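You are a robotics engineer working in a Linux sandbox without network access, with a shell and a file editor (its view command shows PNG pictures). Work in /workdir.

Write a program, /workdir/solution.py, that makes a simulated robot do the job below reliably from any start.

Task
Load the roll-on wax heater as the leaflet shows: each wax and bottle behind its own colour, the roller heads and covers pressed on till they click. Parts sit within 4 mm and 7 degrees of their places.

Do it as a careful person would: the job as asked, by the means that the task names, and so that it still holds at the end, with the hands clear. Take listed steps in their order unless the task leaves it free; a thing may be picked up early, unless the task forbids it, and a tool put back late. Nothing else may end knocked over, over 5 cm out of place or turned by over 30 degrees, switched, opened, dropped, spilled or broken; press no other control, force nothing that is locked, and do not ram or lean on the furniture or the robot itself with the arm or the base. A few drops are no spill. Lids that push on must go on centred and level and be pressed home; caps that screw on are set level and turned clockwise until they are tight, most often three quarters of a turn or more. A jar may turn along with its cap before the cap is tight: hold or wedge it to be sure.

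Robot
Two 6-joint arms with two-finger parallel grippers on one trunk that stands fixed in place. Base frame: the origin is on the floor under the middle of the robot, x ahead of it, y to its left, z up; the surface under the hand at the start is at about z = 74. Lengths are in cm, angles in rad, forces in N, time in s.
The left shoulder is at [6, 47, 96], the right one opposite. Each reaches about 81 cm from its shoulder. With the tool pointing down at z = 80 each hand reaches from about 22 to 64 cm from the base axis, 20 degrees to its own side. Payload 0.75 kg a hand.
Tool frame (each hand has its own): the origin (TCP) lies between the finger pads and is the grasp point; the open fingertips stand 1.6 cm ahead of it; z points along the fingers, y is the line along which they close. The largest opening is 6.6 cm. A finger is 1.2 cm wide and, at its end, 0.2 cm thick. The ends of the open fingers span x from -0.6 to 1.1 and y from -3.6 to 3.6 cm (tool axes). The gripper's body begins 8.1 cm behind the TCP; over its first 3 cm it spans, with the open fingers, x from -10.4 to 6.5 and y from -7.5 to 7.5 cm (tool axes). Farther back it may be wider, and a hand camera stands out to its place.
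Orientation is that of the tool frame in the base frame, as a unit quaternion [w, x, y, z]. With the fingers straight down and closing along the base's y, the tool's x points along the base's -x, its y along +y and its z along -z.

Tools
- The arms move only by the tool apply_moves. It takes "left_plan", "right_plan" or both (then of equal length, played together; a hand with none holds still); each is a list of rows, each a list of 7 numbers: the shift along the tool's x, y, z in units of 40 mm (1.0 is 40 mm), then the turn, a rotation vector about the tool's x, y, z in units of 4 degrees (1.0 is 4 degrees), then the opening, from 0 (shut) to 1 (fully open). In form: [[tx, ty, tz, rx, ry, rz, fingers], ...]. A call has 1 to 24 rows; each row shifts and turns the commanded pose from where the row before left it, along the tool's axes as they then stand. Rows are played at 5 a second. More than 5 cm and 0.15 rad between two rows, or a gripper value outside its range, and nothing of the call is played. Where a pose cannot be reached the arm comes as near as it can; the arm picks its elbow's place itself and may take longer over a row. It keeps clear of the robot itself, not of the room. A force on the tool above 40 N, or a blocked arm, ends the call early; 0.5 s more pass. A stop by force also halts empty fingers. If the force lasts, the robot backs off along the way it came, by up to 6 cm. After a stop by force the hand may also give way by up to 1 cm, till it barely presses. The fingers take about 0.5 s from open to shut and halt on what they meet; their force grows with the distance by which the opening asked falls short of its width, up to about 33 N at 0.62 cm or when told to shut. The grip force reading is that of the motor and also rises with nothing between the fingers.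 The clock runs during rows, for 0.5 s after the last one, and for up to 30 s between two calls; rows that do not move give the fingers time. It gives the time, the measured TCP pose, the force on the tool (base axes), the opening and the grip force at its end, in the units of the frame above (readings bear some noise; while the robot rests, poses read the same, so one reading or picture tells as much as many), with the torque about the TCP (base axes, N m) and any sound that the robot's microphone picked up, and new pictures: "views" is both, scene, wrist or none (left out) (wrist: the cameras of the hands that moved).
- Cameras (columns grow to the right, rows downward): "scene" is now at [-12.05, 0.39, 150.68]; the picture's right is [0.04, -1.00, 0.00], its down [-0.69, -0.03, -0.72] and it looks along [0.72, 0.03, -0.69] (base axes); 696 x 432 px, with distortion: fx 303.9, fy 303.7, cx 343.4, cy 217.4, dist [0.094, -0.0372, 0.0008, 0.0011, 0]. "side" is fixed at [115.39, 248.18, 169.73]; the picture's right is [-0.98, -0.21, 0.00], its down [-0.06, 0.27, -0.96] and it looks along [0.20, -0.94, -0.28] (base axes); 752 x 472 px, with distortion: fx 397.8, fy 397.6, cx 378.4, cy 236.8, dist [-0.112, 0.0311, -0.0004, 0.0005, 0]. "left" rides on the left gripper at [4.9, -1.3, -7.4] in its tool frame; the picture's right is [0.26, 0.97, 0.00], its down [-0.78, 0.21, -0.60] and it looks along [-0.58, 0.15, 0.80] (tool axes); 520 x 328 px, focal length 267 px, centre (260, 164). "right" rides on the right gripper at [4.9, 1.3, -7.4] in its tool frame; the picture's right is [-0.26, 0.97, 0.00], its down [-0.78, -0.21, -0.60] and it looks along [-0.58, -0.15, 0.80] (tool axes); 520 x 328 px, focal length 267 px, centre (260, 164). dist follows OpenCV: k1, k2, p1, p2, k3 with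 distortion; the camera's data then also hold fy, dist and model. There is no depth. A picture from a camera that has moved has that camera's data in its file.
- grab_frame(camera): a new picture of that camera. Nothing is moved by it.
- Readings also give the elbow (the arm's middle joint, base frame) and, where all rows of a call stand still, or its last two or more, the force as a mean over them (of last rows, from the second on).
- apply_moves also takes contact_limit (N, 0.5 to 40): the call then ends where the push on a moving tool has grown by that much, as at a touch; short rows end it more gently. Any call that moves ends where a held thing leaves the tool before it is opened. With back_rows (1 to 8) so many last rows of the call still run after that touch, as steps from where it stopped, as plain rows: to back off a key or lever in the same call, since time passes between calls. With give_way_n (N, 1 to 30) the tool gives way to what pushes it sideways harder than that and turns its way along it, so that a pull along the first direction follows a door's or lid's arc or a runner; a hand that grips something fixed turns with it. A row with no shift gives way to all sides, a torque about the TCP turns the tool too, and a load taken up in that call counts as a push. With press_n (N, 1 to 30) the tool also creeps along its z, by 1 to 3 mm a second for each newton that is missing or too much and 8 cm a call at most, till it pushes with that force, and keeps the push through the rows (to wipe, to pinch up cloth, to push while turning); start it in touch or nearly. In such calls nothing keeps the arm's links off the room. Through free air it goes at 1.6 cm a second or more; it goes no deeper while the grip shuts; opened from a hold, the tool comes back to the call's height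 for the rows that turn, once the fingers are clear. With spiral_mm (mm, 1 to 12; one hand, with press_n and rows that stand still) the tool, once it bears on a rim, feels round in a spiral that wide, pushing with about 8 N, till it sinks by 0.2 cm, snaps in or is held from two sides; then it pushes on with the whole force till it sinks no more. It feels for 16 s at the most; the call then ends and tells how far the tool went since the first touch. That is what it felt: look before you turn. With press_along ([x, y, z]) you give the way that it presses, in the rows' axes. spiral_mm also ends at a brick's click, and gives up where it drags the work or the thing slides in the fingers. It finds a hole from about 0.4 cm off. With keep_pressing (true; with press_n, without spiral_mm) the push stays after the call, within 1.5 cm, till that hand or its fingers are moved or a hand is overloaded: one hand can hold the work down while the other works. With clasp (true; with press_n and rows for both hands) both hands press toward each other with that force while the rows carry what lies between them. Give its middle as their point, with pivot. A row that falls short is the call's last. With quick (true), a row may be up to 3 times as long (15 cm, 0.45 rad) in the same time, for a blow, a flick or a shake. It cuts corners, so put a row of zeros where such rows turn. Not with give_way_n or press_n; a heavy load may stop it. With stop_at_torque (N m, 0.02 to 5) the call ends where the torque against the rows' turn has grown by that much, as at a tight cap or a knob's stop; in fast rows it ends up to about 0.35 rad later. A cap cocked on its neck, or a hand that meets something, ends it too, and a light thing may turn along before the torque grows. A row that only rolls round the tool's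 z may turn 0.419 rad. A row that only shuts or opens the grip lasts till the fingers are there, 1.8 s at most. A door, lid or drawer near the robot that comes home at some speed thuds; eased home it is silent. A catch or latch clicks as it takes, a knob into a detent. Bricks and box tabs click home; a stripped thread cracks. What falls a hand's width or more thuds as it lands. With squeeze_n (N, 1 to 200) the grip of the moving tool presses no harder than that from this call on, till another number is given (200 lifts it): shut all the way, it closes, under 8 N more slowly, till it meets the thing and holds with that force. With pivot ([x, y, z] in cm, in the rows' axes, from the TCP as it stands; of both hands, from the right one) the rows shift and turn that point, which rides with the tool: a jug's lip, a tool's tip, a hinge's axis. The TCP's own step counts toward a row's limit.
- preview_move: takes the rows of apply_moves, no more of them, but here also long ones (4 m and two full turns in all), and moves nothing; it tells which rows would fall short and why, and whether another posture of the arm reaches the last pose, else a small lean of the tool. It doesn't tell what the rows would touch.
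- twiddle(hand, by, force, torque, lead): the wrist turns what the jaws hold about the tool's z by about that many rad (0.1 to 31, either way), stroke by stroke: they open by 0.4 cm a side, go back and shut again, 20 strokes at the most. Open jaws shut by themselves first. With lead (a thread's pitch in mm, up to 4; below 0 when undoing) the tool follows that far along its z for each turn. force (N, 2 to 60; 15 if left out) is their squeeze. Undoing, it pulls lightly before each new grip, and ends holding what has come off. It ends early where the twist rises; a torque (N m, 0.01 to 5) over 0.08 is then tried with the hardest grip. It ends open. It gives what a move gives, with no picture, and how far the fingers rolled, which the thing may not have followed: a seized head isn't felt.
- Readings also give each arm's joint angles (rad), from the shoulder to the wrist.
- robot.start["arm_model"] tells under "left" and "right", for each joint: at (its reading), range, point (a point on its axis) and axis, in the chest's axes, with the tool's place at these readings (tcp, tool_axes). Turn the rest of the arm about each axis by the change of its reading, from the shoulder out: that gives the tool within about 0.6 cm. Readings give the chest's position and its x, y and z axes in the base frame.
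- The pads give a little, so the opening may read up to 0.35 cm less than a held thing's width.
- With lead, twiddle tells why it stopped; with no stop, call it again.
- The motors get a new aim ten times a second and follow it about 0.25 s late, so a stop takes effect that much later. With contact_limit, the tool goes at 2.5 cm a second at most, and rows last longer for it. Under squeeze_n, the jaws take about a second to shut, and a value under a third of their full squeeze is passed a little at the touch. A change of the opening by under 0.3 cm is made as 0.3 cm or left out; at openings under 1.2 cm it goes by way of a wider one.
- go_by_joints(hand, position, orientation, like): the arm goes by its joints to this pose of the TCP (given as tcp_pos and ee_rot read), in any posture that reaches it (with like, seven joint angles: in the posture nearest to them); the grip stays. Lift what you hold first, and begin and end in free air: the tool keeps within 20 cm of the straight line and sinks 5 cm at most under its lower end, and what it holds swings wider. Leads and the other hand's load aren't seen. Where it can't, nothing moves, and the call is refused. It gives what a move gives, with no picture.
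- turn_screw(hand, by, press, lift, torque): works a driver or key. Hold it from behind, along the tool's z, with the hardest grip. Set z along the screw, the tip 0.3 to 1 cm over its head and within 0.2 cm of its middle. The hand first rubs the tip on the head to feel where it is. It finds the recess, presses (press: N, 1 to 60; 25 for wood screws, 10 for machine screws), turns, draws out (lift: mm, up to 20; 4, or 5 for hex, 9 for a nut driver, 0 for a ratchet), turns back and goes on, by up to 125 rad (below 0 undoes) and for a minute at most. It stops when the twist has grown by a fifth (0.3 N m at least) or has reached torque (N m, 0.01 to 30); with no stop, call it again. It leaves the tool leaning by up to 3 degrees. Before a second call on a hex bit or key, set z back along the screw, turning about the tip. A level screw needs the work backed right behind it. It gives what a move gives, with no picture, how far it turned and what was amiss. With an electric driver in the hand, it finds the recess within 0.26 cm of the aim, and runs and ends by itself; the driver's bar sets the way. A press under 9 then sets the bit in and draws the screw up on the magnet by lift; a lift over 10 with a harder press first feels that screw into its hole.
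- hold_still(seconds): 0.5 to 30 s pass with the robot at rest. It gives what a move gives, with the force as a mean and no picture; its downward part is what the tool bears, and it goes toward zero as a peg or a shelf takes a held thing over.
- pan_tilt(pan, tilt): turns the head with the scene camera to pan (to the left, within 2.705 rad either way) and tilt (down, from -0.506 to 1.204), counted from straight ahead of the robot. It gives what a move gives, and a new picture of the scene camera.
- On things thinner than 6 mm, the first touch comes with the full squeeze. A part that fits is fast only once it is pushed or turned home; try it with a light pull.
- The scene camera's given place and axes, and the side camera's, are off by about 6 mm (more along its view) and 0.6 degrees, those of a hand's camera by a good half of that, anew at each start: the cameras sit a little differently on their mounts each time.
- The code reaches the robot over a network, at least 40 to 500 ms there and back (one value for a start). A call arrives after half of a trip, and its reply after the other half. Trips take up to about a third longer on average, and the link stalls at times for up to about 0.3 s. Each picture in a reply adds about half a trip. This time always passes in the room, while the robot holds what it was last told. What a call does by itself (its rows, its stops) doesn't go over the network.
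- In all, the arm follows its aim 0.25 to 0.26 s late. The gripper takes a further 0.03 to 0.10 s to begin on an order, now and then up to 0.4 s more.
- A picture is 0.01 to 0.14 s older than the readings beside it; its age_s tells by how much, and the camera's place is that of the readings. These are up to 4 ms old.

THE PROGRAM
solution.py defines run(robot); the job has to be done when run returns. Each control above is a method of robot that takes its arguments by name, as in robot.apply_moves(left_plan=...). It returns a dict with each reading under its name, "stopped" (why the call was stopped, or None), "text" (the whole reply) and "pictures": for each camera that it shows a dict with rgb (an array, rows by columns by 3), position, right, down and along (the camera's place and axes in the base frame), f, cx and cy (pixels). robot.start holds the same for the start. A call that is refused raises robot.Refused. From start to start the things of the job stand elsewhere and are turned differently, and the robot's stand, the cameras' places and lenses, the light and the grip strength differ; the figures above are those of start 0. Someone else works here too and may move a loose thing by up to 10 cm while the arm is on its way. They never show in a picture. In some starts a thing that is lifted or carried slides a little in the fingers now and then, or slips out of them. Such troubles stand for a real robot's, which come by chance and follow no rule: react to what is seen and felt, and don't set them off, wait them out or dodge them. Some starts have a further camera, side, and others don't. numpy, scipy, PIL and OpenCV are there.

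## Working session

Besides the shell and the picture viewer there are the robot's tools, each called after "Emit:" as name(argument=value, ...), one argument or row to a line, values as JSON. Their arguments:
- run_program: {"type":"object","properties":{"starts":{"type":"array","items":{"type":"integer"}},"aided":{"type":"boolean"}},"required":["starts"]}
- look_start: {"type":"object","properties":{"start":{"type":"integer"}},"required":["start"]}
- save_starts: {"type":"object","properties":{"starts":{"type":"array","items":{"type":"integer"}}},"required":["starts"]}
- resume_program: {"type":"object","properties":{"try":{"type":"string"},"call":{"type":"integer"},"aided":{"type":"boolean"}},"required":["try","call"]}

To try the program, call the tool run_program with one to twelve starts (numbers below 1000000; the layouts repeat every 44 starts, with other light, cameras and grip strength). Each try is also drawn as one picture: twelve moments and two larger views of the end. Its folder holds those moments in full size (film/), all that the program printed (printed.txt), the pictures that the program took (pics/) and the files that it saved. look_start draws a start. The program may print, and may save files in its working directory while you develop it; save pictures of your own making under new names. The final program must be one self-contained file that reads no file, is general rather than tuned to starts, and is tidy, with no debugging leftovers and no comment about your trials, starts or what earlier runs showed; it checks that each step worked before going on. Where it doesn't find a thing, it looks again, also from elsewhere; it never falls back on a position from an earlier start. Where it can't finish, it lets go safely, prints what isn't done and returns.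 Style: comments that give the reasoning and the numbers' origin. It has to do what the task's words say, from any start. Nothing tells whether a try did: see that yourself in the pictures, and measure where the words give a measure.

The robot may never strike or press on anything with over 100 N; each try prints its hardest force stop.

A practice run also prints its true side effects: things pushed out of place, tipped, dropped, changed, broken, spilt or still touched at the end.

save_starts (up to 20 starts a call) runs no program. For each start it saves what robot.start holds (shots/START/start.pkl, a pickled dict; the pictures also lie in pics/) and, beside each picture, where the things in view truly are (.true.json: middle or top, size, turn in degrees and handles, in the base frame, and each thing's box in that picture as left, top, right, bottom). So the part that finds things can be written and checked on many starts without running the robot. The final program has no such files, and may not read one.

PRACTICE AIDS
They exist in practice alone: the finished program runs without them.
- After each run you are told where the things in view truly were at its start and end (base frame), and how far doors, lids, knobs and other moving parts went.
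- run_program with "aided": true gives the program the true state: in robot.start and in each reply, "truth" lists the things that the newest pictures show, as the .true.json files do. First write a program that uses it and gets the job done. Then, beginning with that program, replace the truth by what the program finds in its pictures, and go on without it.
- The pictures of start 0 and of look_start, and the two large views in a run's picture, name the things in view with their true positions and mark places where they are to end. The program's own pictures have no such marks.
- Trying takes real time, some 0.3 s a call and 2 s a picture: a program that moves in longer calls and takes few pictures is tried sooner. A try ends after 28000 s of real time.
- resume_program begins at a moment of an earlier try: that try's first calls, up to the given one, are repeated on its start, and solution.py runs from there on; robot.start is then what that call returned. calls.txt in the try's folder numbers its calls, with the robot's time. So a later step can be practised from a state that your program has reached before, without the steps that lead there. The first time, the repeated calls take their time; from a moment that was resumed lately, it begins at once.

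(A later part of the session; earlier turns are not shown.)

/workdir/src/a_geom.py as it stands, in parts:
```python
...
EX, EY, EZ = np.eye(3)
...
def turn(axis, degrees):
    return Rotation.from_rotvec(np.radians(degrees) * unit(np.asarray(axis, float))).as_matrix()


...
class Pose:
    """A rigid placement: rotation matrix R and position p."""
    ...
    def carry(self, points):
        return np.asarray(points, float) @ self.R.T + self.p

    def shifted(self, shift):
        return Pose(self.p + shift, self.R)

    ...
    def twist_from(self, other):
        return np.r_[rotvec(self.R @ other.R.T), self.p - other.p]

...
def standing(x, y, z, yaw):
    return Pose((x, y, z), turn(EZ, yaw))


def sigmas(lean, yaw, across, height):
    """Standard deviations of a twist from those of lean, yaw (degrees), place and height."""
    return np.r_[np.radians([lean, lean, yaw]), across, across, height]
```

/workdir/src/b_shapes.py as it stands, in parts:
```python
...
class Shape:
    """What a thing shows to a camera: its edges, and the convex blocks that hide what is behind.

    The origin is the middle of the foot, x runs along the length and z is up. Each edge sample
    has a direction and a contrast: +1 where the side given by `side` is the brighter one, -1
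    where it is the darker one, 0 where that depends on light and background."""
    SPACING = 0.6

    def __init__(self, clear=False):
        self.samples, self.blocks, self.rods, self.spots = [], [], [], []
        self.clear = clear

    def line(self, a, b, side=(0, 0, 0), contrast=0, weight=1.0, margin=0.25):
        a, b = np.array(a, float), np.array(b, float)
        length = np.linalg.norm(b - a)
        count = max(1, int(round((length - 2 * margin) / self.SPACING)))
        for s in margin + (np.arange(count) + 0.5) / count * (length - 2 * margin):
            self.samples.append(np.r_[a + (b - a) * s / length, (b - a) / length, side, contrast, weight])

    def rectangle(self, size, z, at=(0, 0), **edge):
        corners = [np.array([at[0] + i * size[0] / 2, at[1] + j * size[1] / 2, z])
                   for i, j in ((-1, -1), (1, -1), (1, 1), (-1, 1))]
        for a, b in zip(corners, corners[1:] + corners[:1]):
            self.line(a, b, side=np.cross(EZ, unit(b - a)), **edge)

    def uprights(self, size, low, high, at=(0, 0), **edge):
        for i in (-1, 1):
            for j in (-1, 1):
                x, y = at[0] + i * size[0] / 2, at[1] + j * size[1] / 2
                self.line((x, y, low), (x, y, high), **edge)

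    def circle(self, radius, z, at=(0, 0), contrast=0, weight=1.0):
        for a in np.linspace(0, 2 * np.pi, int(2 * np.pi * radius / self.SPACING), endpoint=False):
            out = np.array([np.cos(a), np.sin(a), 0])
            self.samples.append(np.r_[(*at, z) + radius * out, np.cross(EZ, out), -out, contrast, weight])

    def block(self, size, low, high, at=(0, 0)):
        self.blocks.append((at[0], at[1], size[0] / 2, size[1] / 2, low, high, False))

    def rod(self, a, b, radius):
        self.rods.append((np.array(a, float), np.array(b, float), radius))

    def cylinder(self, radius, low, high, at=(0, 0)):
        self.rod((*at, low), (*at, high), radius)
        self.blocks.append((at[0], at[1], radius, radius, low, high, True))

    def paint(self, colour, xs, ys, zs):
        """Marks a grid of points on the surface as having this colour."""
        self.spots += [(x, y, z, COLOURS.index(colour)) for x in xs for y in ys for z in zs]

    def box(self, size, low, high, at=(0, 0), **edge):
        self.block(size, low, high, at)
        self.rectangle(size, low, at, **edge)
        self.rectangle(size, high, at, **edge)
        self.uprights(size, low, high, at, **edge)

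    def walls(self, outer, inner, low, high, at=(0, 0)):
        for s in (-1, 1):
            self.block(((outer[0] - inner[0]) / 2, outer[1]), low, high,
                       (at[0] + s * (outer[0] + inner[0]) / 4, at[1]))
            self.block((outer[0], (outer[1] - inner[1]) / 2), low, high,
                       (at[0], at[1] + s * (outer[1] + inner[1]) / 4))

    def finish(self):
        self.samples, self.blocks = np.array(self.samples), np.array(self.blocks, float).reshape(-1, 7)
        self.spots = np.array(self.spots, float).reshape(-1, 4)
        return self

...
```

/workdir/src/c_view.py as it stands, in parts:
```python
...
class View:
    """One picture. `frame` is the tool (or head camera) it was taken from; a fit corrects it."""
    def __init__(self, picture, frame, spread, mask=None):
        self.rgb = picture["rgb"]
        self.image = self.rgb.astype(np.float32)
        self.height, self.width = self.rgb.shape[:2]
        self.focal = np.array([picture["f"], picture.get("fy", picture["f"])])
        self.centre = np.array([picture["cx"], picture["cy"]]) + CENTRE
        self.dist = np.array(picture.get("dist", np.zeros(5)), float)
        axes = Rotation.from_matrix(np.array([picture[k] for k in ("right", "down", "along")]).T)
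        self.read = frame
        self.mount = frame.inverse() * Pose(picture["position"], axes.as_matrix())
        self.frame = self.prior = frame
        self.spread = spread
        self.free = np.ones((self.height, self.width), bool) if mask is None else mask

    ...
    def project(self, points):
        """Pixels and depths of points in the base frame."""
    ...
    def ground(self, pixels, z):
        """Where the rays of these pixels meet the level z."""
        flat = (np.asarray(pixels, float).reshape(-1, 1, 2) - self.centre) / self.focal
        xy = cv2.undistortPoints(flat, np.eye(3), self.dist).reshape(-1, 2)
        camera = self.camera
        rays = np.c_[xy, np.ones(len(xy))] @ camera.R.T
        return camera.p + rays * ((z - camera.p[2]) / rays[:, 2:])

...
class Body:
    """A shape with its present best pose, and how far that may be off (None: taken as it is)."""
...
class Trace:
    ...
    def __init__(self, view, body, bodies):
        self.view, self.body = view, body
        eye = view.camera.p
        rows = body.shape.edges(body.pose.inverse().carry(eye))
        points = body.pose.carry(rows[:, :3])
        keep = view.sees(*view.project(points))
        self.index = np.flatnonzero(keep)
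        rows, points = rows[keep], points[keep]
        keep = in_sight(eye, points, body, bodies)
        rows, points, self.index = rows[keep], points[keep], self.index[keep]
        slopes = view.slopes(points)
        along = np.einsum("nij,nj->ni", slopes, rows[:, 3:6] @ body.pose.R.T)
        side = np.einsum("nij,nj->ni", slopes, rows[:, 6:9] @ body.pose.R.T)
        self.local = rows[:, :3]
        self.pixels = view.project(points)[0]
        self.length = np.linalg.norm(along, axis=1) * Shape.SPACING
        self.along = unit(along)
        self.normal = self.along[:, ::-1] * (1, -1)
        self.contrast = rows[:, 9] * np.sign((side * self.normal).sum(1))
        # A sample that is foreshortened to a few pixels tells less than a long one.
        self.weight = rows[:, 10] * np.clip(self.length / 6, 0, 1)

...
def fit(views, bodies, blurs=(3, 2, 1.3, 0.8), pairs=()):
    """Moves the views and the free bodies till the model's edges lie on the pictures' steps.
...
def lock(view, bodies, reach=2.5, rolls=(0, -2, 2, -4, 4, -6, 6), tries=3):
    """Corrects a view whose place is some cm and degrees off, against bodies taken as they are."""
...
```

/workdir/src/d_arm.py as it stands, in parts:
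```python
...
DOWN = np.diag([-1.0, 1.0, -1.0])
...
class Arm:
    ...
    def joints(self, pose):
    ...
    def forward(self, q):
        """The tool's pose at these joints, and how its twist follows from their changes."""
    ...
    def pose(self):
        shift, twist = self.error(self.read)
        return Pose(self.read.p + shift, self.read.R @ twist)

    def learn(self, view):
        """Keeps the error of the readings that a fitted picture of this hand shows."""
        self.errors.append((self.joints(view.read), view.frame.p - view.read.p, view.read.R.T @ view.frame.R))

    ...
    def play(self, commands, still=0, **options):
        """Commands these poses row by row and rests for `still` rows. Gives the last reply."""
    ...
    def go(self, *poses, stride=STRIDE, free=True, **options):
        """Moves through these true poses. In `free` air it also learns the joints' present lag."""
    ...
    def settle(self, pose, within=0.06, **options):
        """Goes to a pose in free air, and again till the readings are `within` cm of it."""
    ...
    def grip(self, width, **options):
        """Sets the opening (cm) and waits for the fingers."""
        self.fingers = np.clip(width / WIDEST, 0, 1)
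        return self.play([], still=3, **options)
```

```bash
cd /workdir; cat > src/b_parts.py <<'EOF'


# ------------------------------------------------------------------- parts
# All sizes were measured by fitting these models to close pictures from the hand cameras.
TABLE, TRAY = 74.0, 74.4
WAXES = ("honey", "rose", "aloe")
PLATE, RIM = 1.35, 3.35
SOCKETS = {"honey": (-8.0, 0.76), "rose": (0.0, 0.76), "aloe": (8.0, 0.76)}
RINGS = {"blue": (-14.6, 0.76), "purple": (14.6, 0.76)}


def dock_shape():
    s = Shape((34.5, 9.8, RIM))
    s.block((34.2, 9.5), 0, PLATE - 0.1)
    s.rectangle((34.4, 9.7), PLATE - 0.1, contrast=1, weight=0.3, margin=0.8)
    outer, inner, chamfer = (7.57, 4.92), (6.56, 3.97), (6.96, 4.25)
    for colour, at in SOCKETS.items():
        s.walls(outer, inner, PLATE, RIM - 0.25, at)
        s.walls(outer, chamfer, PLATE, RIM, at)
        s.rectangle(outer, PLATE, at, contrast=-1)
        s.rectangle(outer, RIM, at, weight=0.7)
        s.uprights(outer, PLATE, RIM, at, weight=0.7)
        s.rectangle(inner, PLATE, at, contrast=1)
        s.rectangle(chamfer, RIM, at, weight=0.3)
        s.rectangle((6.57, 2.18), PLATE, (at[0], -3.2), margin=0.4)
        s.paint(colour, at[0] + np.linspace(-2.8, 2.8, 5), (-4.0, -2.4), [PLATE])
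    for colour, at in RINGS.items():
        s.cylinder(2.03, PLATE, RIM, at)
        s.circle(2.03, PLATE, at, contrast=-1)
        s.circle(2.03, RIM, at, weight=0.7)
        s.rectangle((3.56, 2.18), PLATE, (at[0], -3.2), margin=0.4)
        s.paint(colour, at[0] + np.array([-1.4, -1.2, 1.2, 1.4]), (-3.8, -2.6), [PLATE])
    return s.finish()


def piece_shape():
    s = Shape((6.4, 3.8, 8.5))
    s.box((6.4, 3.8), 0, 7.8)
    s.box((5.8, 3.16), 7.8, 8.5, weight=0.7)
    s.rectangle((5.5, 2.86), 8.5, weight=0.3)
    for y in (-1.9, 1.9):
        for k in (-1, 1):
            s.line((k * 0.89, y, 4.9), (k * 0.89, y, 5.9), side=(k, 0, 0), contrast=1, margin=0)
    s.paint("purple", (-2.4, 2.4), (-1.9, 1.9), (2.6, 4.8, 7))
    s.paint("purple", (-3.2, 3.2), (-1, 1), (2.6, 4.8, 7))
    return s.finish()


def cartridge_shape(colour):
    s = Shape((5.0, 2.4, 10.6))
    s.box((5.0, 2.4), 0, 9.8)
    s.box((4.2, 1.56), 9.8, 10.42, weight=0.5)
    s.rectangle((4.09, 1.24), 10.6, weight=0.5)
    s.block((4.09, 1.24), 10.42, 10.6)
    for y in (-1.2, 1.2):
        for k, z in ((-1, 2.6), (1, 7.45)):
            s.line((k * 2.03, y, 2.6), (k * 2.03, y, 7.45), side=(-k, 0, 0), contrast=1)
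            s.line((-2.03, y, z), (2.03, y, z), side=(0, 0, -k), contrast=1)
    s.paint(colour, (-1.8, 0, 1.8), (-1.2, 1.2), (0.7, 8, 9.3))
    s.paint(colour, (-2.5, 2.5), (-0.6, 0.6), (1, 5, 9))
    s.paint(colour, (-1.5, 0, 1.5), [0], [10.6])
    return s.finish()


def head_shape():
    s = Shape((5.0, 2.4, 2.8))
    s.box((5.0, 2.4), 0, 1.38)
    s.rod((-2.2, 0, 2.14), (2.2, 0, 2.14), 0.66)
    s.block((4.6, 0.9), 1.38, 2.6)
    for x in (-2.5, 2.5):
        s.block((0.25, 1.38), 1.38, 2.68, (x * 0.95, 0))
        s.line((x, -0.69, 2.68), (x, 0.69, 2.68))
        for y in (-0.69, 0.69):
            s.line((x, y, 1.38), (x, y, 2.68))
    s.paint("pale", (-1.8, 0, 1.8), (-1.2, 1.2), [0.7])
    s.paint("pale", (-1.8, 0, 1.8), [0], [2.7])
    return s.finish()


def cover_shape():
    s = Shape((6.4, 3.8, 5.85), clear=True)
    s.box((6.4, 3.8), 0, 5.85)
    return s.finish()


def bottle_shape(colour):
    s = Shape((3.2, 3.2, 9.45))
    s.cylinder(1.62, 0, 6.6)
    s.block((2, 2), 6.6, 7.5)
    s.cylinder(1.15, 7.5, 9.4)
    for radius, z in ((1.15, 9.4), (1.15, 7.5), (1.62, 1.4)):
        s.circle(radius, z)
    s.circle(1.52, 0.05, weight=0.5)
    s.paint(colour, (-1.62, 1.62), [0], (2.5, 4, 6))
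    s.paint(colour, [0], (-1.62, 1.62), (2.5, 4, 6))
    s.paint("pale", (-0.5, 0.5), (-0.5, 0.5), [9.4])
    return s.finish()


def finger_corners(width, side, z):
    """The section of a finger at the tool's z: it is a wedge that widens toward the hand."""
    back = 1.7 - z
    return [(x, side * (width / 2 + y), z)
            for x in (-0.35 - 0.2 * back, 1.05 + 0.25 * back) for y in (0, 0.25 + 0.22 * back)]


def gripper_shape(width):
    """The hand as blocks: fingers in steps, their rail, the brackets across it, the motor."""
    s = Shape((0, 0, 0))
    for side in (-1, 1):
        for low, high in ((0.2, 1.7), (-1.5, 0.2), (-3.5, -1.5), (-5.7, -3.5), (-8.1, -5.7)):
            corners = np.array(finger_corners(width, side, low))[:, :2]
            s.block(np.ptp(corners, axis=0), low, high, corners.mean(0))
    s.block((6.4, 15), -11.1, -8.1)
    s.block((16.9, 5.4), -12.5, -8.1, (-1.95, 0))
    s.block((7.5, 7.5), -20, -11.1)
    return s.finish()


def finger_outline():
    """The edges of the open fingers as their own camera sees them against a lighter ground."""
    s = Shape((0, 0, 0), spacing=0.25)
    for k in (-1, 1):
        near, far = (0.96, k * 3.22, 1.41), (-0.23, k * 3.33, 1.71)
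        s.line(near, far, side=(0, k, 0), contrast=-1, margin=0.1)
        s.line(far, (-1.09, k * 3.33, -3.5), side=(0, k, 0), contrast=-1, margin=0.1)
        s.line(near, (2.31, k * 4.67, -3.95), side=(-1, 0, 0), contrast=-1, margin=0.1)
    return s.finish()
EOF
python3 - <<'EOF'
import re
p='/workdir/src/b_shapes.py'; s=open(p).read()
s=s.replace('''    SPACING = 0.6

    def __init__(self, clear=False):
        self.samples, self.blocks, self.rods, self.spots = [], [], [], []
        self.clear = clear
''','''
    def __init__(self, size, clear=False, spacing=0.6):
        self.samples, self.blocks, self.rods, self.spots = [], [], [], []
        self.size, self.clear, self.spacing = np.array(size, float), clear, spacing
''').replace('self.SPACING','self.spacing')
s=s.replace('''self.samples, self.blocks = np.array(self.samples), np.array(self.blocks, float).reshape(-1, 7)
''','''self.samples = np.array(self.samples, float).reshape(-1, 11)
        self.blocks = np.array(self.blocks, float).reshape(-1, 7)
''')
open(p,'w').write(s)
p='/workdir/src/c_view.py'; s=open(p).read()
s=s.replace('Shape.SPACING','body.shape.spacing')
s=s.replace('''        self.centre = np.array([picture["cx"], picture["cy"]]) + CENTRE
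''','''        # The given centre counts from the picture's corner, an array's index from a pixel's middle.
        self.centre = np.array([picture["cx"], picture["cy"]]) - 0.5
''')
open(p,'w').write(s)
p='/workdir/src/a_geom.py'; s=open(p).read()
EOF
cat > src/e_eye.py <<'EOF'


# ------------------------------------------------------------------- hands
class Hand(Arm):
    """An arm with its camera and with what it holds."""

    def __init__(self, robot, name):
        super().__init__(robot, name)
        self.mount, self.held, self.hold = None, None, None

    def calibrate(self, picture):
        """Finds how the camera really sits on the hand, from the outline of the open fingers."""
        view = View(picture, self.read, sigmas(0.4, 0.4, 0.35, 0.35))
        view.frame = view.prior = view.mount
        view.mount = Pose()
        fingers = Body(finger_outline(), Pose())
        lock(view, [fingers], reach=1.2, rolls=[0])
        fit([view], [fingers], (2, 1.3, 0.8))
        if self.mount is None or fingers.support > self.mount_support:
            self.mount, self.mount_support = view.frame, fingers.support

    def view(self, reply=None):
        """The hand camera's picture in a reply, or a new one."""
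        picture = (reply or self.robot.grab_frame(camera=self.name))["pictures"][self.name]
        if self.mount is None:
            self.calibrate(picture)
        view = View(picture, self.read, sigmas(1.5, 2, 0.5, 0.4))
        view.mount, view.hand = self.mount, self
        view.frame = view.prior = self.pose
        covered = np.zeros((view.height, view.width), np.uint8)
        for side in (-1, 1):
            corners = [c for z in (1.7, -5) for c in finger_corners(self.width, side, z)]
            pixels = view.project(view.frame.carry(corners))[0]
            cv2.fillConvexPoly(covered, cv2.convexHull(pixels.round().astype(np.int32)), 1)
        view.free = cv2.dilate(covered, np.ones((7, 7), np.uint8)) == 0
        return view

    def aimed(self, target, azimuth, elevation, distance, below=0):
        """The pose whose camera looks at the target toward this azimuth, from this far above.

        The target then lies `below` degrees from the picture's middle, away from the fingers."""
        ray = turn(EZ, azimuth) @ turn(EY, elevation) @ EX
        # The camera's axis is tipped 36 degrees from the tool's z, and 8.6 to one side.
        R = turn(EZ, azimuth) @ turn(EY, elevation - below - 54) @ DOWN
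        return Pose(target - distance * ray - R @ self.mount.p, R)

    @property
    def body(self):
        return Body(gripper_shape(self.width), self.pose)
EOF
cat > build.sh <<'EOF'
#!/bin/bash
# usage: build.sh extra files...
cd /workdir; cat src/a_geom.py src/b_shapes.py src/b_parts.py src/c_view.py src/d_arm.py src/e_eye.py "$@" > solution.py; python3 -m py_compile solution.py
EOF
chmod +x build.sh
cat > tmp/x2.py <<'EOF'


import pickle
np.set_printoptions(precision=2,suppress=True,linewidth=200)
class Spy:
    def __init__(s,robot): s.r=robot; s.start=robot.start; s.Refused=robot.Refused; s.log=[]; s.tag=''
    def __getattr__(s,n):
        def f(**k):
            r=getattr(s.r,n)(**k); s.log.append(dict(r,tag=s.tag,call=n,args=k)); s.last=r; return r
        return f
def shape_of(name):
    if 'dock' in name: return dock_shape()
    if 'piece' in name: return piece_shape()
    if 'cartridge' in name: return cartridge_shape(name.split()[0])
    if 'roller' in name: return head_shape()
    if 'cover' in name: return cover_shape()
    if 'bottle' in name: return bottle_shape('blue' if 'clean' in name else 'purple')
def run(robot):
    robot=Spy(robot)
    try: work(robot)
    finally: pickle.dump(robot.log,open('log.pkl','wb'))
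def work(robot):
    L,R=Hand(robot,'left'),Hand(robot,'right')
    for h in (L,R): h.calibrate(robot.start['pictures'][h.name]); print(h.mount.p,h.mount_support)
    L.go(Pose((24,55,100),DOWN))
    h=R
    for P in (Pose((30,-22,90),turn(EX,22)@turn(EZ,90)@DOWN),):
        for d in ((0,0,0),(0,0,-3),(.2,0,0),(0,.2,0),(-.1,-.1,0),(0,0,-.5),(.15,-.15,-.5),(0,0,.3),(-.3,0,-.3),(0,0,-2)):
            P=P.shifted(d)
            for i in range(3):
                h.go(P); g=h.pose.twist_from(P); print(d,i,np.degrees(g[:3]),g[3:]*10,(h.lag*1000).round().tolist())
    h.grip(0)
    for tilt,yaw in ((22,90),(0,0),(35,0)):
        P=Pose((30,-22,78),turn(EX,tilt)@turn(EZ,yaw)@DOWN)
        h.go(P.shifted((0,0,3))); h.go(P)
        robot.tag='stiff'
        for z in np.arange(77,74,-.3):
            h.go(Pose((30,-22,z),P.R),free=False)
            if h.read.p[2]-z>.25: break
        q0=h.joints(h.command)
        data=[]
        for F in [(0,0,-10),(0,0,-20),(0,0,-25),(6,0,-25),(-6,0,-25),(0,6,-25),(0,-6,-25),(0,0,-20),(0,0,0)]:
            J=h.forward(h.joints(h.read))[1]
            try: r=h.play([h.forward(q0+J[3:].T@F/h.STIFFNESS)[0]],still=3)
            except Trouble as e: print(e); break
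            J=h.forward(h.joints(h.read))[1]
            tau=J.T@np.r_[np.array(r['right_ft_torque'])*100,r['right_mean force']]/100
            print(F,h.read.p,r['right_mean force'],'lag',(h.joints(h.command)-h.joints(h.read))*1000,'tau',tau)
        robot.tag=''
        h.go(P.shifted((0,0,3)))
    h.grip(6.6)
    h.go(Pose((30,-22,95),DOWN))
    T=robot.start['truth']
    B=[]
    for t in T:
        if shape_of(t['name']):
            b=Body(shape_of(t['name']),standing(*t['centre'][:2],t['foot_top_z'][0],t['yaw']),sigmas(.05,2,.5,.03)); b.name=t['name']; B.append(b)
    dock=[b for b in B if 'dock' in b.name][0]
    G=dock.pose*Pose((0,.76,RIM-.1),turn(EY,-20)@turn(EZ,90)@turn(EZ,-90)@DOWN)
    print(np.degrees(h.joints(G)))
    v=h.view(h.go(G.shifted((0,0,8)),views='wrist'))
    lock(v,[dock]); fit([v],[dock]); h.learn(v); print('dock',dock.pose.p,dock.pose.yaw,dock.support,v.frame.twist_from(v.read))
    grasp=Pose((0,.76,RIM-.1),turn(EY,-20)@DOWN)
    G=dock.pose*grasp
    h.settle(G.shifted((0,0,3))); h.go(G,views='both'); r=h.grip(0,views='both'); print(r['text'])
    a=dock.pose
    path=[standing(45,-6,TABLE+.3,a.yaw)]+[standing(45,-6,TABLE+.3,y) for y in np.linspace(a.yaw,-90,8)[1:]]+[standing(28,-6,TABLE+.3,-90),standing(28,0,TABLE+.3,-90)]
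    for p in path: print(np.degrees(h.joints(p*grasp)))
    h.go((a*grasp).shifted((0,0,.3)),free=False)
    r=h.go(*[p*grasp for p in path],free=False,stride=1.5,views='both'); print(r['text'])
    h.go(standing(28,0,TABLE,-90)*grasp,free=False)
    h.grip(6.6)
    r=h.go(h.pose.shifted((0,0,10)),views='both'); print([t for t in r['truth'] if 'dock' in t['name']])
    h.go(Pose((30,-22,100),DOWN))
EOF
./build.sh tmp/x2.py; python3 - <<'EOF'
exec(open('/workdir/solution.py').read())
class R: pass
r=R(); r.start=pickle.load(open('/workdir/shots/0/start.pkl','rb'))
h=Hand(r,'right'); h.calibrate(r.start['pictures']['right']); print(h.mount.p,h.mount_support)
for yaw in np.linspace(23,-90,6):
  for g in (turn(EY,-20)@DOWN,turn(EY,20)@DOWN,DOWN,turn(EZ,180)@DOWN):
    print(yaw,np.degrees(h.joints(standing(45,-6,74,yaw)*Pose((0,.76,3.3),g))).round(),end=' ')
  print()
print(np.degrees(h.joints(standing(50.2,-6.1,74,23)*Pose((0,.76,3.3),DOWN))).round(),np.degrees(h.joints(standing(50.2,-6.1,74,23)*Pose((0,.76,3.3),turn(EY,-20)@DOWN))).round())
for g in (turn(EY,-20)@DOWN,turn(EY,20)@DOWN,DOWN,turn(EZ,180)@DOWN): print(np.degrees(h.joints(standing(28,0,74,-90)*Pose((0,.76,3.3),g))).round())
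EOF
```

```text
[ 4.72  1.52 -7.16] 0.6426552124628457
23.0 [ 50.  57.  66. -14.  40.  37.] 23.0 [ 45.  90.   0.   8. 109.  23.] 23.0 [47. 69. 40.  0. 71. 24.] 23.0 [  47.   69.   40.    0.   71. -156.] 
0.3999999999999986 [ 52.  61.  59. -21.  49.  64.] 0.3999999999999986 [ 42.  90.   0.  14. 105.  44.] 0.3999999999999986 [47. 70. 39.  0. 72. 47.] 0.3999999999999986 [  47.   70.   39.    0.   72. -133.] 
-22.200000000000003 [ 53.  66.  49. -22.  62.  85.] -22.200000000000003 [41. 83. 15. 18. 92. 62.] -22.200000000000003 [47. 70. 38.  0. 72. 69.] -22.200000000000003 [  47.   70.   38.    0.   72. -111.] 
-44.80000000000001 [ 53.  73.  34. -20.  77. 103.] -44.80000000000001 [40. 72. 36. 21. 75. 78.] -44.80000000000001 [46. 70. 38.  0. 72. 91.] -44.80000000000001 [ 46.  70.  38.   0.  72. -89.] 
-67.4 [ 52.  85.  10. -17.  95. 120.] -67.4 [40. 65. 50. 22. 61. 97.] -67.4 [ 46.  70.  38.   0.  72. 114.] -67.4 [ 46.  70.  38.   0.  72. -66.] 
-90.0 [ 50.  90.   0. -13. 105. 138.] -90.0 [ 41.  60.  60.  20.  48. 119.] -90.0 [ 46.  69.  39.   0.  72. 136.] -90.0 [ 46.  69.  39.   0.  72. -44.] 
[43. 86.  6.  0. 88. 20.] [ 46.  63.  53. -11.  45.  29.]
[ 67.  75.  31.  -8.  93. 158.]
[ 60.  50.  81.  18.  33. 137.]
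[ 64.  58.  61.   0.  61. 154.]
[ 64.  58.  61.   0.  61. -26.]
```

```bash
cd /workdir; sed -i 's/standing(45,-6,/standing(38,-7,/g' tmp/x2.py; ./build.sh tmp/x2.py
```

```text
(no output)
```

Emit:
run_program(
  starts=[0],
  aided=true,
)

```text
start 0: the program crashed; ended at 119 s after 81 calls; force stops 3, the hardest at 59 N; side effects: wax dock is still touched; picture: runs/006_start0/film.png
truly, at the start (base frame, cm): wax heater dock middle [50.2, -6.1, 75.7], turned 23.0 degrees; wax hand piece middle [48.4, 31.3, 78.7], turned -90.0 degrees; honey wax cartridge middle [58.0, -44.2, 79.7], turned -87.0 degrees; wax hand piece middle [55.3, 31.8, 78.7], turned -87.0 degrees; rose wax cartridge middle [64.9, -44.4, 79.7], turned -91.0 degrees; wax hand piece middle [62.2, 32.2, 78.7], turned -84.0 degrees; aloe wax cartridge middle [51.1, -43.9, 79.7], turned -95.0 degrees; wax cleanser bottle middle [41.5, 31.2, 79.2], turned -96.0 degrees; wax oil bottle middle [44.2, -43.9, 79.2], turned -82.0 degrees; roller head middle [44.6, -32.9, 75.8], turned -97.0 degrees; heater cover middle [42.2, 20.2, 77.4], turned -82.0 degrees; roller head middle [51.5, -33.2, 75.8], turned -91.0 degrees; heater cover middle [49.1, 20.7, 77.4], turned -87.0 degrees; roller head middle [58.4, -33.5, 75.8], turned -85.0 degrees; heater cover middle [56.0, 21.1, 77.4], turned -92.0 degrees; heater tray middle [52.1, 26.4, 74.6], turned -86.0 degrees
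truly, at the end (base frame, cm): wax heater dock middle [38.0, -6.4, 75.7], turned -7.0 degrees; wax hand piece middle [48.4, 31.3, 78.7], turned -90.0 degrees; honey wax cartridge middle [58.0, -44.2, 79.7], turned -87.0 degrees; wax hand piece middle [55.3, 31.8, 78.7], turned -87.0 degrees; rose wax cartridge middle [64.9, -44.4, 79.7], turned -91.0 degrees; wax hand piece middle [62.2, 32.2, 78.7], turned -84.0 degrees; aloe wax cartridge middle [51.1, -43.9, 79.7], turned -95.0 degrees; wax cleanser bottle middle [41.5, 31.2, 79.2], turned -96.0 degrees; wax oil bottle middle [44.2, -43.9, 79.2], turned -82.0 degrees; roller head middle [44.6, -32.9, 75.8], turned -97.0 degrees; heater cover middle [42.2, 20.2, 77.4], turned -82.0 degrees; roller head middle [51.5, -33.2, 75.8], turned -91.0 degrees; heater cover middle [49.1, 20.7, 77.4], turned -87.0 degrees; roller head middle [58.4, -33.5, 75.8], turned -85.0 degrees; heater cover middle [56.0, 21.1, 77.4], turned -92.0 degrees; heater tray middle [52.1, 26.4, 74.6], turned -86.0 degrees

the right arm stopped: stopped in row 4 (right hand): the force on the tool passed its limit at 44 N (the readings are from after the stop); the commanded pose is now the measured one
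[ 45.99  63.55  53.38 -10.88  45.06  29.46]
dock [50.28 -6.21 74.  ] 24.39394175184095 0.78772538946974 [-0.   -0.01 -0.02 -0.08  0.11  0.06]
time: 112.3
left_tcp_pos: [24.4, 54.95, 99.91]
left_ee_rot: [0.004, -0.003, 1.0, -0.01]
left_force: [0.0, 0.1, -1.0]
left_mean force: [0.11, 0.07, -0.22]
left_ft_torque: [0.02, 0.03, 0.01]
left_opening: 6.59
left_gripper_force: 0.0
left_joint angles: [-0.428, -0.511, 0.0, 2.255, 0.021, 1.398, -0.428]
left_elbow: [-2.6, 43.09, 125.1]
right_tcp_pos: [50.29, -5.59, 77.43]
right_ee_rot: [0.167, -0.219, 0.96, 0.04]
right_force: [-0.3, 1.9, 6.0]
right_mean force: [0.39, 1.1, 5.03]
right_ft_torque: [-0.66, -0.04, -0.31]
right_opening: 4.91
right_gripper_force: 32.6
right_joint angles: [0.787, 0.913, 0.0, 1.122, -0.154, 0.785, 0.428]
right_elbow: [25.3, -27.6, 109.6]
right joints allow a turn about the tool's z of: [2.618, -3.491]
chest position: [-0.01, -0.0, 95.99]
chest axes: [[1.0, 0.0, 0.0002], [0.0, 1.0, 0.0], [-0.0002, 0.0, 1.0]]
head pan, tilt: [0.044, 0.764]
stops so far: 3, the hardest at 59 N
[ 56.08  48.93  82.27 -19.22  33.08  46.4 ]
[ 57.73  51.01  78.06 -23.84  40.17  66.57]
[ 58.73  53.72  72.59 -24.91  48.39  82.85]
[ 59.05  56.9   66.16 -23.9   57.03  96.85]
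[ 58.75  60.39  59.12 -21.72  65.63 109.67]
[ 57.91  63.99  51.85 -18.79  73.83 122.04]
[ 56.63  67.46  44.84 -15.31  81.25 134.44]
[ 55.03  70.48  38.75 -11.32  87.43 147.2 ]
[ 64.55  60.91  58.06  -8.6   79.34 157.51]
[ 67.08  74.56  30.53  -7.67  93.42 157.87]
Traceback (most recent call last):
  File "solution.py", line 833, in run
    try: work(robot)
         ~~~~^^^^^^^
  File "solution.py", line 883, in work
    r=h.go(*[p*grasp for p in path],free=False,stride=1.5,views='both'); print(r['text'])
  File "solution.py", line 742, in go
    reply = self.play(commands[1:], still=1, **options)
  File "solution.py", line 720, in play
    raise Trouble(f"the {self.name} arm stopped: {reply['stopped'] or 'out of reach'}")
<run_path>.Trouble: the right arm stopped: stopped in row 23 (right hand): the arm was blocked; the commanded pose is now the measured one
```

```bash
cd /workdir; cat runs/006_start0/printed.txt | head -90
```

```text
[ 5.42 -1.2  -7.73] 0.7429797403148579
[ 4.72  1.52 -7.16] 0.6426552124628457
(0, 0, 0) 0 [-0.24  0.6  -0.13] [ 0.6  0.8 -3.6] [[-2.0, -33.0, -7.0, -7.0, -6.0, -5.0], [3.0, -6.0, 12.0, 0.0, 6.0, 4.0]]
(0, 0, 0) 1 [ 0.68 -1.24  0.42] [-0.1 -1.   5.2] [[-2.0, -10.0, -7.0, -10.0, 2.0, -5.0], [3.0, -6.0, 2.0, 0.0, 6.0, 4.0]]
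(0, 0, 0) 2 [ 0.1  -0.62  0.21] [-0.2  0.2  3.9] [[-2.0, -10.0, -7.0, -1.0, 2.0, -5.0], [-1.0, 6.0, 2.0, 0.0, 5.0, -1.0]]
(0, 0, -3) 0 [ 0.25 -0.33  0.43] [0.6 1.6 0.2] [[-4.0, -10.0, -7.0, -5.0, 5.0, -1.0], [-1.0, 5.0, 4.0, -1.0, 7.0, 7.0]]
(0, 0, -3) 1 [0.02 0.32 0.06] [-0.2 -0.3 -0.5] [[-1.0, -13.0, -7.0, -9.0, 1.0, -1.0], [-1.0, 5.0, 5.0, -1.0, 5.0, 12.0]]
(0, 0, -3) 2 [-0.14  0.35 -0.1 ] [-0.4 -0.7 -0.6] [[-1.0, -15.0, -7.0, -8.0, -4.0, -1.0], [1.0, 5.0, 6.0, -1.0, 5.0, 10.0]]
(0.2, 0, 0) 0 [-0.14 -0.16 -0.03] [0.  0.  0.4] [[-4.0, -15.0, -7.0, -8.0, -2.0, -9.0], [1.0, 6.0, 6.0, -1.0, 5.0, 10.0]]
(0.2, 0, 0) 1 [ 0.27 -0.03  0.57] [0.2 0.4 0.6] [[-1.0, -15.0, -7.0, -10.0, -2.0, 9.0], [1.0, 6.0, 6.0, -8.0, 0.0, 10.0]]
(0.2, 0, 0) 2 [-0.08 -0.19 -0.28] [ 1.1 -0.3 -0.5] [[-1.0, -15.0, -7.0, -8.0, 0.0, 4.0], [2.0, 6.0, 6.0, -6.0, 3.0, 9.0]]
(0, 0.2, 0) 0 [-0.14 -0.1  -0.35] [ 0.3 -0.4 -0.3] [[-1.0, -15.0, -8.0, -8.0, 0.0, -0.0], [0.0, 7.0, 6.0, -1.0, 7.0, 4.0]]
(0, 0.2, 0) 1 [ 0.43 -0.13  0.22] [-0.2  0.9  0.5] [[0.0, -15.0, -10.0, -13.0, 0.0, 4.0], [0.0, 8.0, 6.0, -8.0, 10.0, 14.0]]
(0, 0.2, 0) 2 [-0.06  0.43 -0.08] [-0.4  0.3 -0.1] [[0.0, -15.0, -6.0, -14.0, 0.0, 4.0], [1.0, 5.0, 6.0, -8.0, 3.0, 11.0]]
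(-0.1, -0.1, 0) 0 [-0.14 -0.09  0.48] [-0.2 -0.1  0.1] [[0.0, -15.0, -6.0, -14.0, -3.0, 8.0], [1.0, 5.0, 7.0, -8.0, 3.0, 11.0]]
(-0.1, -0.1, 0) 1 [ 0.02 -0.03  0.16] [-0.2 -0.3  0. ] [[1.0, -15.0, -6.0, -14.0, -3.0, 8.0], [1.0, 5.0, 6.0, -9.0, 3.0, 15.0]]
(-0.1, -0.1, 0) 2 [-0.14 -0.1  -0.35] [ 0.7 -0.5  0.2] [[1.0, -15.0, -6.0, -9.0, -3.0, 5.0], [1.0, 6.0, 6.0, -7.0, 3.0, 8.0]]
(0, 0, -0.5) 0 [-0.08 -0.19 -0.28] [ 0.1 -0.3  0.2] [[1.0, -15.0, -6.0, -9.0, 2.0, -4.0], [1.0, 9.0, 4.0, -3.0, 3.0, 8.0]]
(0, 0, -0.5) 1 [-0.22 -0.11  0.14] [-0.2  0.2 -0.1] [[-2.0, -15.0, -5.0, -9.0, 2.0, -10.0], [1.0, 9.0, 4.0, 5.0, 3.0, 8.0]]
(0, 0, -0.5) 2 [-0.06  0.21  0.21] [-0.6  0.4 -0.2] [[-3.0, -15.0, -5.0, -9.0, 2.0, -10.0], [1.0, 9.0, 6.0, 5.0, 3.0, 8.0]]
(0.15, -0.15, -0.5) 0 [0.1  0.15 0.52] [-1.6  0.9  1. ] [[-6.0, -15.0, -5.0, -9.0, -6.0, -4.0], [1.0, 11.0, 7.0, 3.0, 3.0, 8.0]]
(0.15, -0.15, -0.5) 1 [ 0.02 -0.13 -0.19] [ 0.6 -0.6 -0.2] [[-4.0, -15.0, -5.0, -10.0, -2.0, -4.0], [1.0, 12.0, 5.0, 3.0, 3.0, 8.0]]
(0.15, -0.15, -0.5) 2 [-0.16  0.17 -0.05] [-0.1 -1.  -2.3] [[-4.0, -15.0, -7.0, -10.0, -2.0, -4.0], [3.0, 12.0, 5.0, 3.0, 6.0, 8.0]]
(0, 0, 0.3) 0 [ 0.02 -0.06  0.32] [-0.5  0.8  0.9] [[-4.0, -14.0, -5.0, -8.0, -2.0, -4.0], [0.0, 12.0, 5.0, 3.0, 3.0, 9.0]]
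(0, 0, 0.3) 1 [ 0.1   0.55 -0.72] [-0.1  0.2 -1.5] [[-2.0, -14.0, -5.0, -8.0, -2.0, -4.0], [0.0, 6.0, 5.0, -5.0, 3.0, 4.0]]
(0, 0, 0.3) 2 [-0.06 -0.14  0.3 ] [ 0.3 -0.7  0. ] [[-2.0, -13.0, -5.0, -6.0, -2.0, 2.0], [2.0, 6.0, 5.0, -5.0, 3.0, 4.0]]
(-0.3, 0, -0.3) 0 [ 0.1  -0.05 -0.17] [0.8 0.1 1.2] [[-2.0, -13.0, -5.0, -6.0, -3.0, 0.0], [4.0, 8.0, 7.0, -5.0, 3.0, 2.0]]
(-0.3, 0, -0.3) 1 [ 0.    0.17 -0.05] [-0.1 -0.5 -0.6] [[-2.0, -13.0, -5.0, -7.0, -5.0, 2.0], [6.0, 7.0, 7.0, -6.0, 3.0, 3.0]]
(-0.3, 0, -0.3) 2 [ 0.17 -0.38  0.26] [-0.7  1.1  0.6] [[-2.0, -10.0, -5.0, -10.0, 2.0, 2.0], [1.0, 7.0, 7.0, -6.0, 3.0, 8.0]]
(0, 0, -2) 0 [0.02 0.13 0.19] [-1.4  0.7 -0.2] [[-6.0, -10.0, -5.0, -10.0, 1.0, 4.0], [1.0, 7.0, 6.0, -8.0, 3.0, 8.0]]
(0, 0, -2) 1 [-0.14  0.19 -0.13] [ 1.  -0.8  0.2] [[-2.0, -10.0, -1.0, -8.0, -6.0, 2.0], [1.0, 7.0, 6.0, -4.0, 3.0, 4.0]]
(0, 0, -2) 2 [ 0.1  -0.05 -0.17] [ 0.7 -0.4 -0.5] [[-2.0, -11.0, -1.0, -9.0, -2.0, 4.0], [4.0, 7.0, 4.0, -8.0, 3.0, 7.0]]
(0, 0, -10) [ 29.97 -21.93  75.9 ] [-5.94, -8.63, 26.77] lag [  2.32  32.78   3.09 -17.11 -13.11   8.78] tau [-0.47 -6.87  0.17 -0.12  1.39 -0.04]
(0, 0, -20) [ 29.97 -21.95  75.88] [-5.64, -6.78, 32.55] lag [  2.71  44.66  11.56 -14.3  -16.46   3.69] tau [-0.2  -9.16 -1.48  0.24  1.51  0.03]
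the right arm stopped: stopped in row 2 (right hand): the force on the tool passed its limit at 59 N (the readings are from after the stop); the commanded pose is now the measured one
(0, 0, -10) [ 30.29 -21.92  75.63] [1.22, -1.02, 26.38] lag [ 9.67 29.21 15.35 12.15 -3.24  2.35] tau [-0.53 -9.   -4.25 -0.11  0.14 -0.02]
the right arm stopped: stopped in row 3 (right hand): the force on the tool passed its limit at 43 N (the readings are from after the stop); the commanded pose is now the measured one
(0, 0, -10) [ 29.99 -21.92  75.51] [-5.17, -7.42, 22.19] lag [  5.28  26.45  -0.5   -7.27 -14.12   2.96] tau [-0.43 -5.74  0.33 -0.09  1.84 -0.02]
(0, 0, -20) [ 30.01 -21.98  75.47] [-4.3, -6.23, 29.82] lag [  7.37  37.57   8.35   1.98 -22.38  -9.65] tau [-0.41 -8.62 -1.47  0.33  2.72 -0.  ]
(0, 0, -25) [ 30.01 -21.99  75.47] [-5.62, -9.34, 36.55] lag [  6.86  44.22   9.14  -9.39 -25.08   2.48] tau [ -0.77 -10.19  -1.14   0.22   3.04  -0.01]
the right arm stopped: stopped in row 4 (right hand): the force on the tool passed its limit at 44 N (the readings are from after the stop); the commanded pose is now the measured one
[ 45.99  63.55  53.38 -10.88  45.06  29.46]
dock [50.28 -6.21 74.  ] 24.39394175184095 0.78772538946974 [-0.   -0.01 -0.02 -0.08  0.11  0.06]
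time: 112.3
left_tcp_pos: [24.4, 54.95, 99.91]
left_ee_rot: [0.004, -0.003, 1.0, -0.01]
left_force: [0.0, 0.1, -1.0]
left_mean force: [0.11, 0.07, -0.22]
left_ft_torque: [0.02, 0.03, 0.01]
left_opening: 6.59
left_gripper_force: 0.0
left_joint angles: [-0.428, -0.511, 0.0, 2.255, 0.021, 1.398, -0.428]
left_elbow: [-2.6, 43.09, 125.1]
right_tcp_pos: [50.29, -5.59, 77.43]
right_ee_rot: [0.167, -0.219, 0.96, 0.04]
right_force: [-0.3, 1.9, 6.0]
right_mean force: [0.39, 1.1, 5.03]
right_ft_torque: [-0.66, -0.04, -0.31]
right_opening: 4.91
right_gripper_force: 32.6
right_joint angles: [0.787, 0.913, 0.0, 1.122, -0.154, 0.785, 0.428]
right_elbow: [25.3, -27.6, 109.6]
right joints allow a turn about the tool's z of: [2.618, -3.491]
chest position: [-0.01, -0.0, 95.99]
chest axes: [[1.0, 0.0, 0.0002], [0.0, 1.0, 0.0], [-0.0002, 0.0, 1.0]]
head pan, tilt: [0.044, 0.764]
stops so far: 3, the hardest at 59 N
[ 56.08  48.93  82.27 -19.22  33.08  46.4 ]
[ 57.73  51.01  78.06 -23.84  40.17  66.57]
[ 58.73  53.72  72.59 -24.91  48.39  82.85]
[ 59.05  56.9   66.16 -23.9   57.03  96.85]
[ 58.75  60.39  59.12 -21.72  65.63 109.67]
[ 57.91  63.99  51.85 -18.79  73.83 122.04]
[ 56.63  67.46  44.84 -15.31  81.25 134.44]
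[ 55.03  70.48  38.75 -11.32  87.43 147.2 ]
[ 64.55  60.91  58.06  -8.6   79.34 157.51]
[ 67.08  74.56  30.53  -7.67  93.42 157.87]
Traceback (most recent call last):
  File "solution.py", line 833, in run
    try: work(robot)
         ~~~~^^^^^^^
  File "solution.py", line 883, in work
    r=h.go(*[p*grasp for p in path],free=False,stride=1.5,views='both'); print(r['text'])
  File "solution.py", line 742, in go
    reply = self.play(commands[1:], still=1, **options)
  File "solution.py", line 720, in play
```

View /workdir/runs/006_start0/film.png

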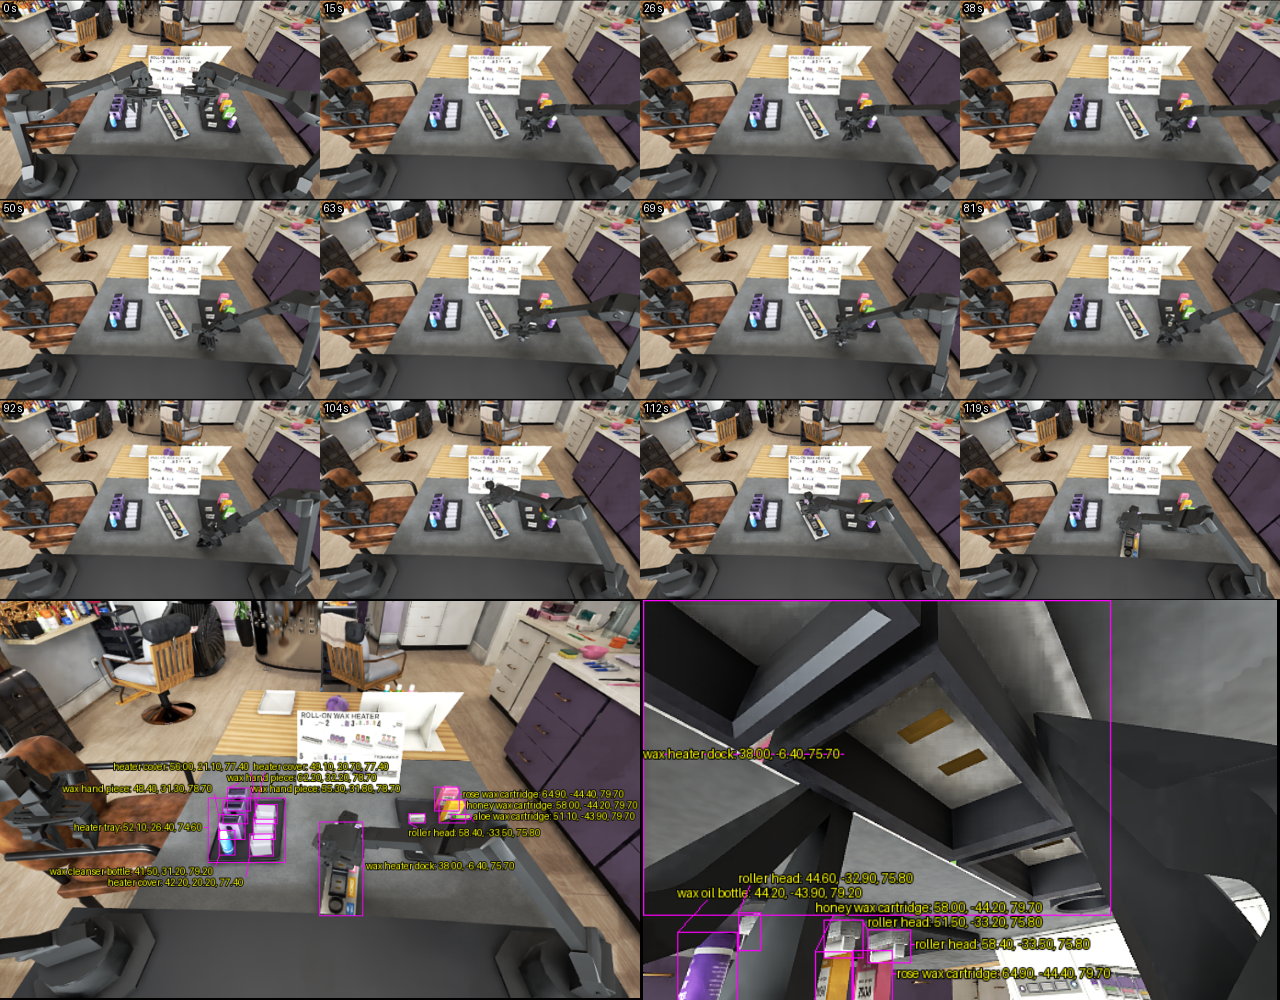

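```bash
cd /workdir; python3 - <<'EOF'
import pickle,numpy as np
np.set_printoptions(precision=2,suppress=True,linewidth=200)
L=pickle.load(open('runs/006_start0/log.pkl','rb'))
print(L[-2]['text'][:1200]); print(L[-1]['text']); print(np.array(L[-1]['args']['right_plan']))
print([ (i,list(r['pictures'])) for i,r in enumerate(L) if r.get('pictures')])
EOF
tail -5 runs/006_start0/calls.txt; ls runs/006_start0/film runs/006_start0/pics
```

```text
time: 113.8
left_tcp_pos: [24.4, 54.96, 99.91]
left_ee_rot: [0.004, -0.003, 1.0, -0.01]
left_force: [0.6, -0.4, -0.7]
left_ft_torque: [0.04, 0.01, 0.04]
left_opening: 6.59
left_gripper_force: 0.0
left_joint angles: [-0.428, -0.511, 0.0, 2.255, 0.021, 1.398, -0.428]
left_elbow: [-2.6, 43.09, 125.1]
right_tcp_pos: [50.28, -5.59, 77.44]
right_ee_rot: [0.167, -0.22, 0.96, 0.041]
right_force: [6.9, 7.6, -0.7]
right_ft_torque: [-0.46, -0.28, -0.21]
right_opening: 4.91
right_gripper_force: 33.1
right_joint angles: [0.787, 0.911, 0.0, 1.124, -0.154, 0.785, 0.428]
right_elbow: [25.3, -27.62, 109.69]
right joints allow a turn about the tool's z of: [2.618, -3.491]
chest position: [0.01, 0.01, 95.99]
chest axes: [[1.0, 0.0, -0.0001], [0.0, 1.0, -0.0001], [0.0001, 0.0001, 1.0]]
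head pan, tilt: [0.044, 0.764]
stops so far: 3, the hardest at 59 N
time: 118.9
left_tcp_pos: [24.41, 54.95, 99.91]
left_ee_rot: [0.004, -0.003, 1.0, -0.01]
left_force: [-0.1, -0.1, -0.6]
left_ft_torque: [-0.02, -0.03, 0.01]
left_opening: 6.59
left_gripper_force: 0.2
left_joint angles: [-0.428, -0.511, 0.0, 2.255, 0.021, 1.398, -0.428]
left_elbow: [-2.6, 43.09, 125.1]
right_tcp_pos: [37.78, -5.93, 77.3]
right_ee_rot: [0.162, 0.208, 0.962, -0.073]
right_force: [0.4, -0.2, 5.7]
right_ft_torque: [0.55, -0.19, 0.36]
right_opening: 5.82
right_gripper_force: 28.2
right_joint angles: [1.045, 0.848, 0.0, 1.258, -0.396, 1.108, 1.663]
right_elbow: [19.3, -24.1, 111.39]
right joints allow a turn about the tool's z of: [1.396, -4.712]
chest position: [-0.01, -0.01, 95.99]
chest axes: [[1.0, 0.0, 0.0002], [0.0, 1.0, 0.0001], [-0.0002, -0.0001, 1.0]]
head pan, tilt: [0.044, 0.764]
stops so far: 4, the hardest at 59 N
stopped in row 23 (right hand): the arm was blocked; the commanded pose is now the measured one
[[ 0.3   0.13 -0.1  -0.   -0.01  0.    0.  ]
 [ 0.3   0.13 -0.1  -0.   -0.01  0.    0.  ]
 [ 0.3   0.13 -0.1  -0.   -0.01  0.    0.  ]
 [ 0.3   0.13 -0.1  -0.   -0.01  0.    0.  ]
 [ 0.3   0.13 -0.1  -0.   -0.01  0.    0.  ]
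 [ 0.3   0.13 -0.1  -0.   -0.01  0.    0.  ]
 [ 0.3   0.13 -0.1  -0.   -0.01  0.    0.  ]
 [ 0.3   0.13 -0.1  -0.   -0.01  0.    0.  ]
 [ 0.3   0.13 -0.1  -0.   -0.01  0.    0.  ]
 [-0.02 -0.01  0.05  0.48  0.03  1.28  0.  ]
 [-0.01 -0.    0.05  0.48  0.03  1.28  0.  ]
 [ 0.01  0.    0.04  0.48  0.03  1.28  0.  ]
 [-0.03 -0.    0.01  0.45 -0.01  1.28  0.  ]
 [-0.02 -0.    0.01  0.45 -0.01  1.28  0.  ]
 [-0.   -0.    0.    0.45 -0.01  1.28  0.  ]
 [-0.02 -0.    0.01  0.45  0.01  1.3   0.  ]
 [-0.01 -0.    0.01  0.45  0.01  1.3   0.  ]
 [ 0.01  0.    0.    0.45  0.01  1.3   0.  ]
 [-0.03  0.    0.01  0.52 -0.06  1.38  0.  ]
 [-0.01  0.   -0.    0.52 -0.06  1.38  0.  ]
 [ 0.01  0.   -0.01  0.52 -0.06  1.38  0.  ]
 [-0.06 -0.    0.02  0.48 -0.    1.31  0.  ]
 [-0.04  0.    0.02  0.48 -0.    1.31  0.  ]
 [-0.03  0.01  0.01  0.48 -0.    1.31  0.  ]]
[(72, ['right']), (77, ['scene', 'right']), (78, ['scene', 'right'])]
77 109.3 s apply_moves
78 110.7 s apply_moves
79 112.3 s apply_moves
80 113.8 s apply_moves
81 118.9 s apply_moves
runs/006_start0/film:
00_0s.png
01_15s.png
02_26s.png
03_38s.png
04_50s.png
05_63s.png
06_69s.png
07_81s.png
08_92s.png
09_104s.png
10_112s.png
11_119s.png

runs/006_start0/pics:
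000_left.json
000_left.png
000_right.json
000_right.png
000_scene.json
000_scene.png
000_side.json
000_side.png
089_right.json
089_right.png
095_right.json
095_right.png
095_scene.json
095_scene.png
096_right.json
096_right.png
096_scene.json
096_scene.png
```

```bash
cd /workdir; python3 - <<'EOF'
import cv2,numpy as np,pickle
a=cv2.imread('runs/006_start0/film/11_119s.png'); print(a.shape)
a=cv2.resize(a[230:400,280:480],None,fx=4,fy=4,interpolation=cv2.INTER_CUBIC)
L=pickle.load(open('runs/006_start0/log.pkl','rb'))
b=cv2.resize(L[78]['pictures']['right']['rgb'][::-1,::-1,::-1],None,fx=680/328,fy=680/328,interpolation=cv2.INTER_CUBIC)
im=np.hstack([a,b]); cv2.imwrite('tmp/a.png',(255*(im/255)**.6).astype('u1'))
for r in L:
    if r['tag']=='stiff' and r['stopped']: print(r['stopped'])
EOF
```

```text
(400, 640, 3)
stopped in row 2 (right hand): the force on the tool passed its limit at 59 N (the readings are from after the stop); the commanded pose is now the measured one
stopped in row 3 (right hand): the force on the tool passed its limit at 43 N (the readings are from after the stop); the commanded pose is now the measured one
stopped in row 4 (right hand): the force on the tool passed its limit at 44 N (the readings are from after the stop); the commanded pose is now the measured one
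```

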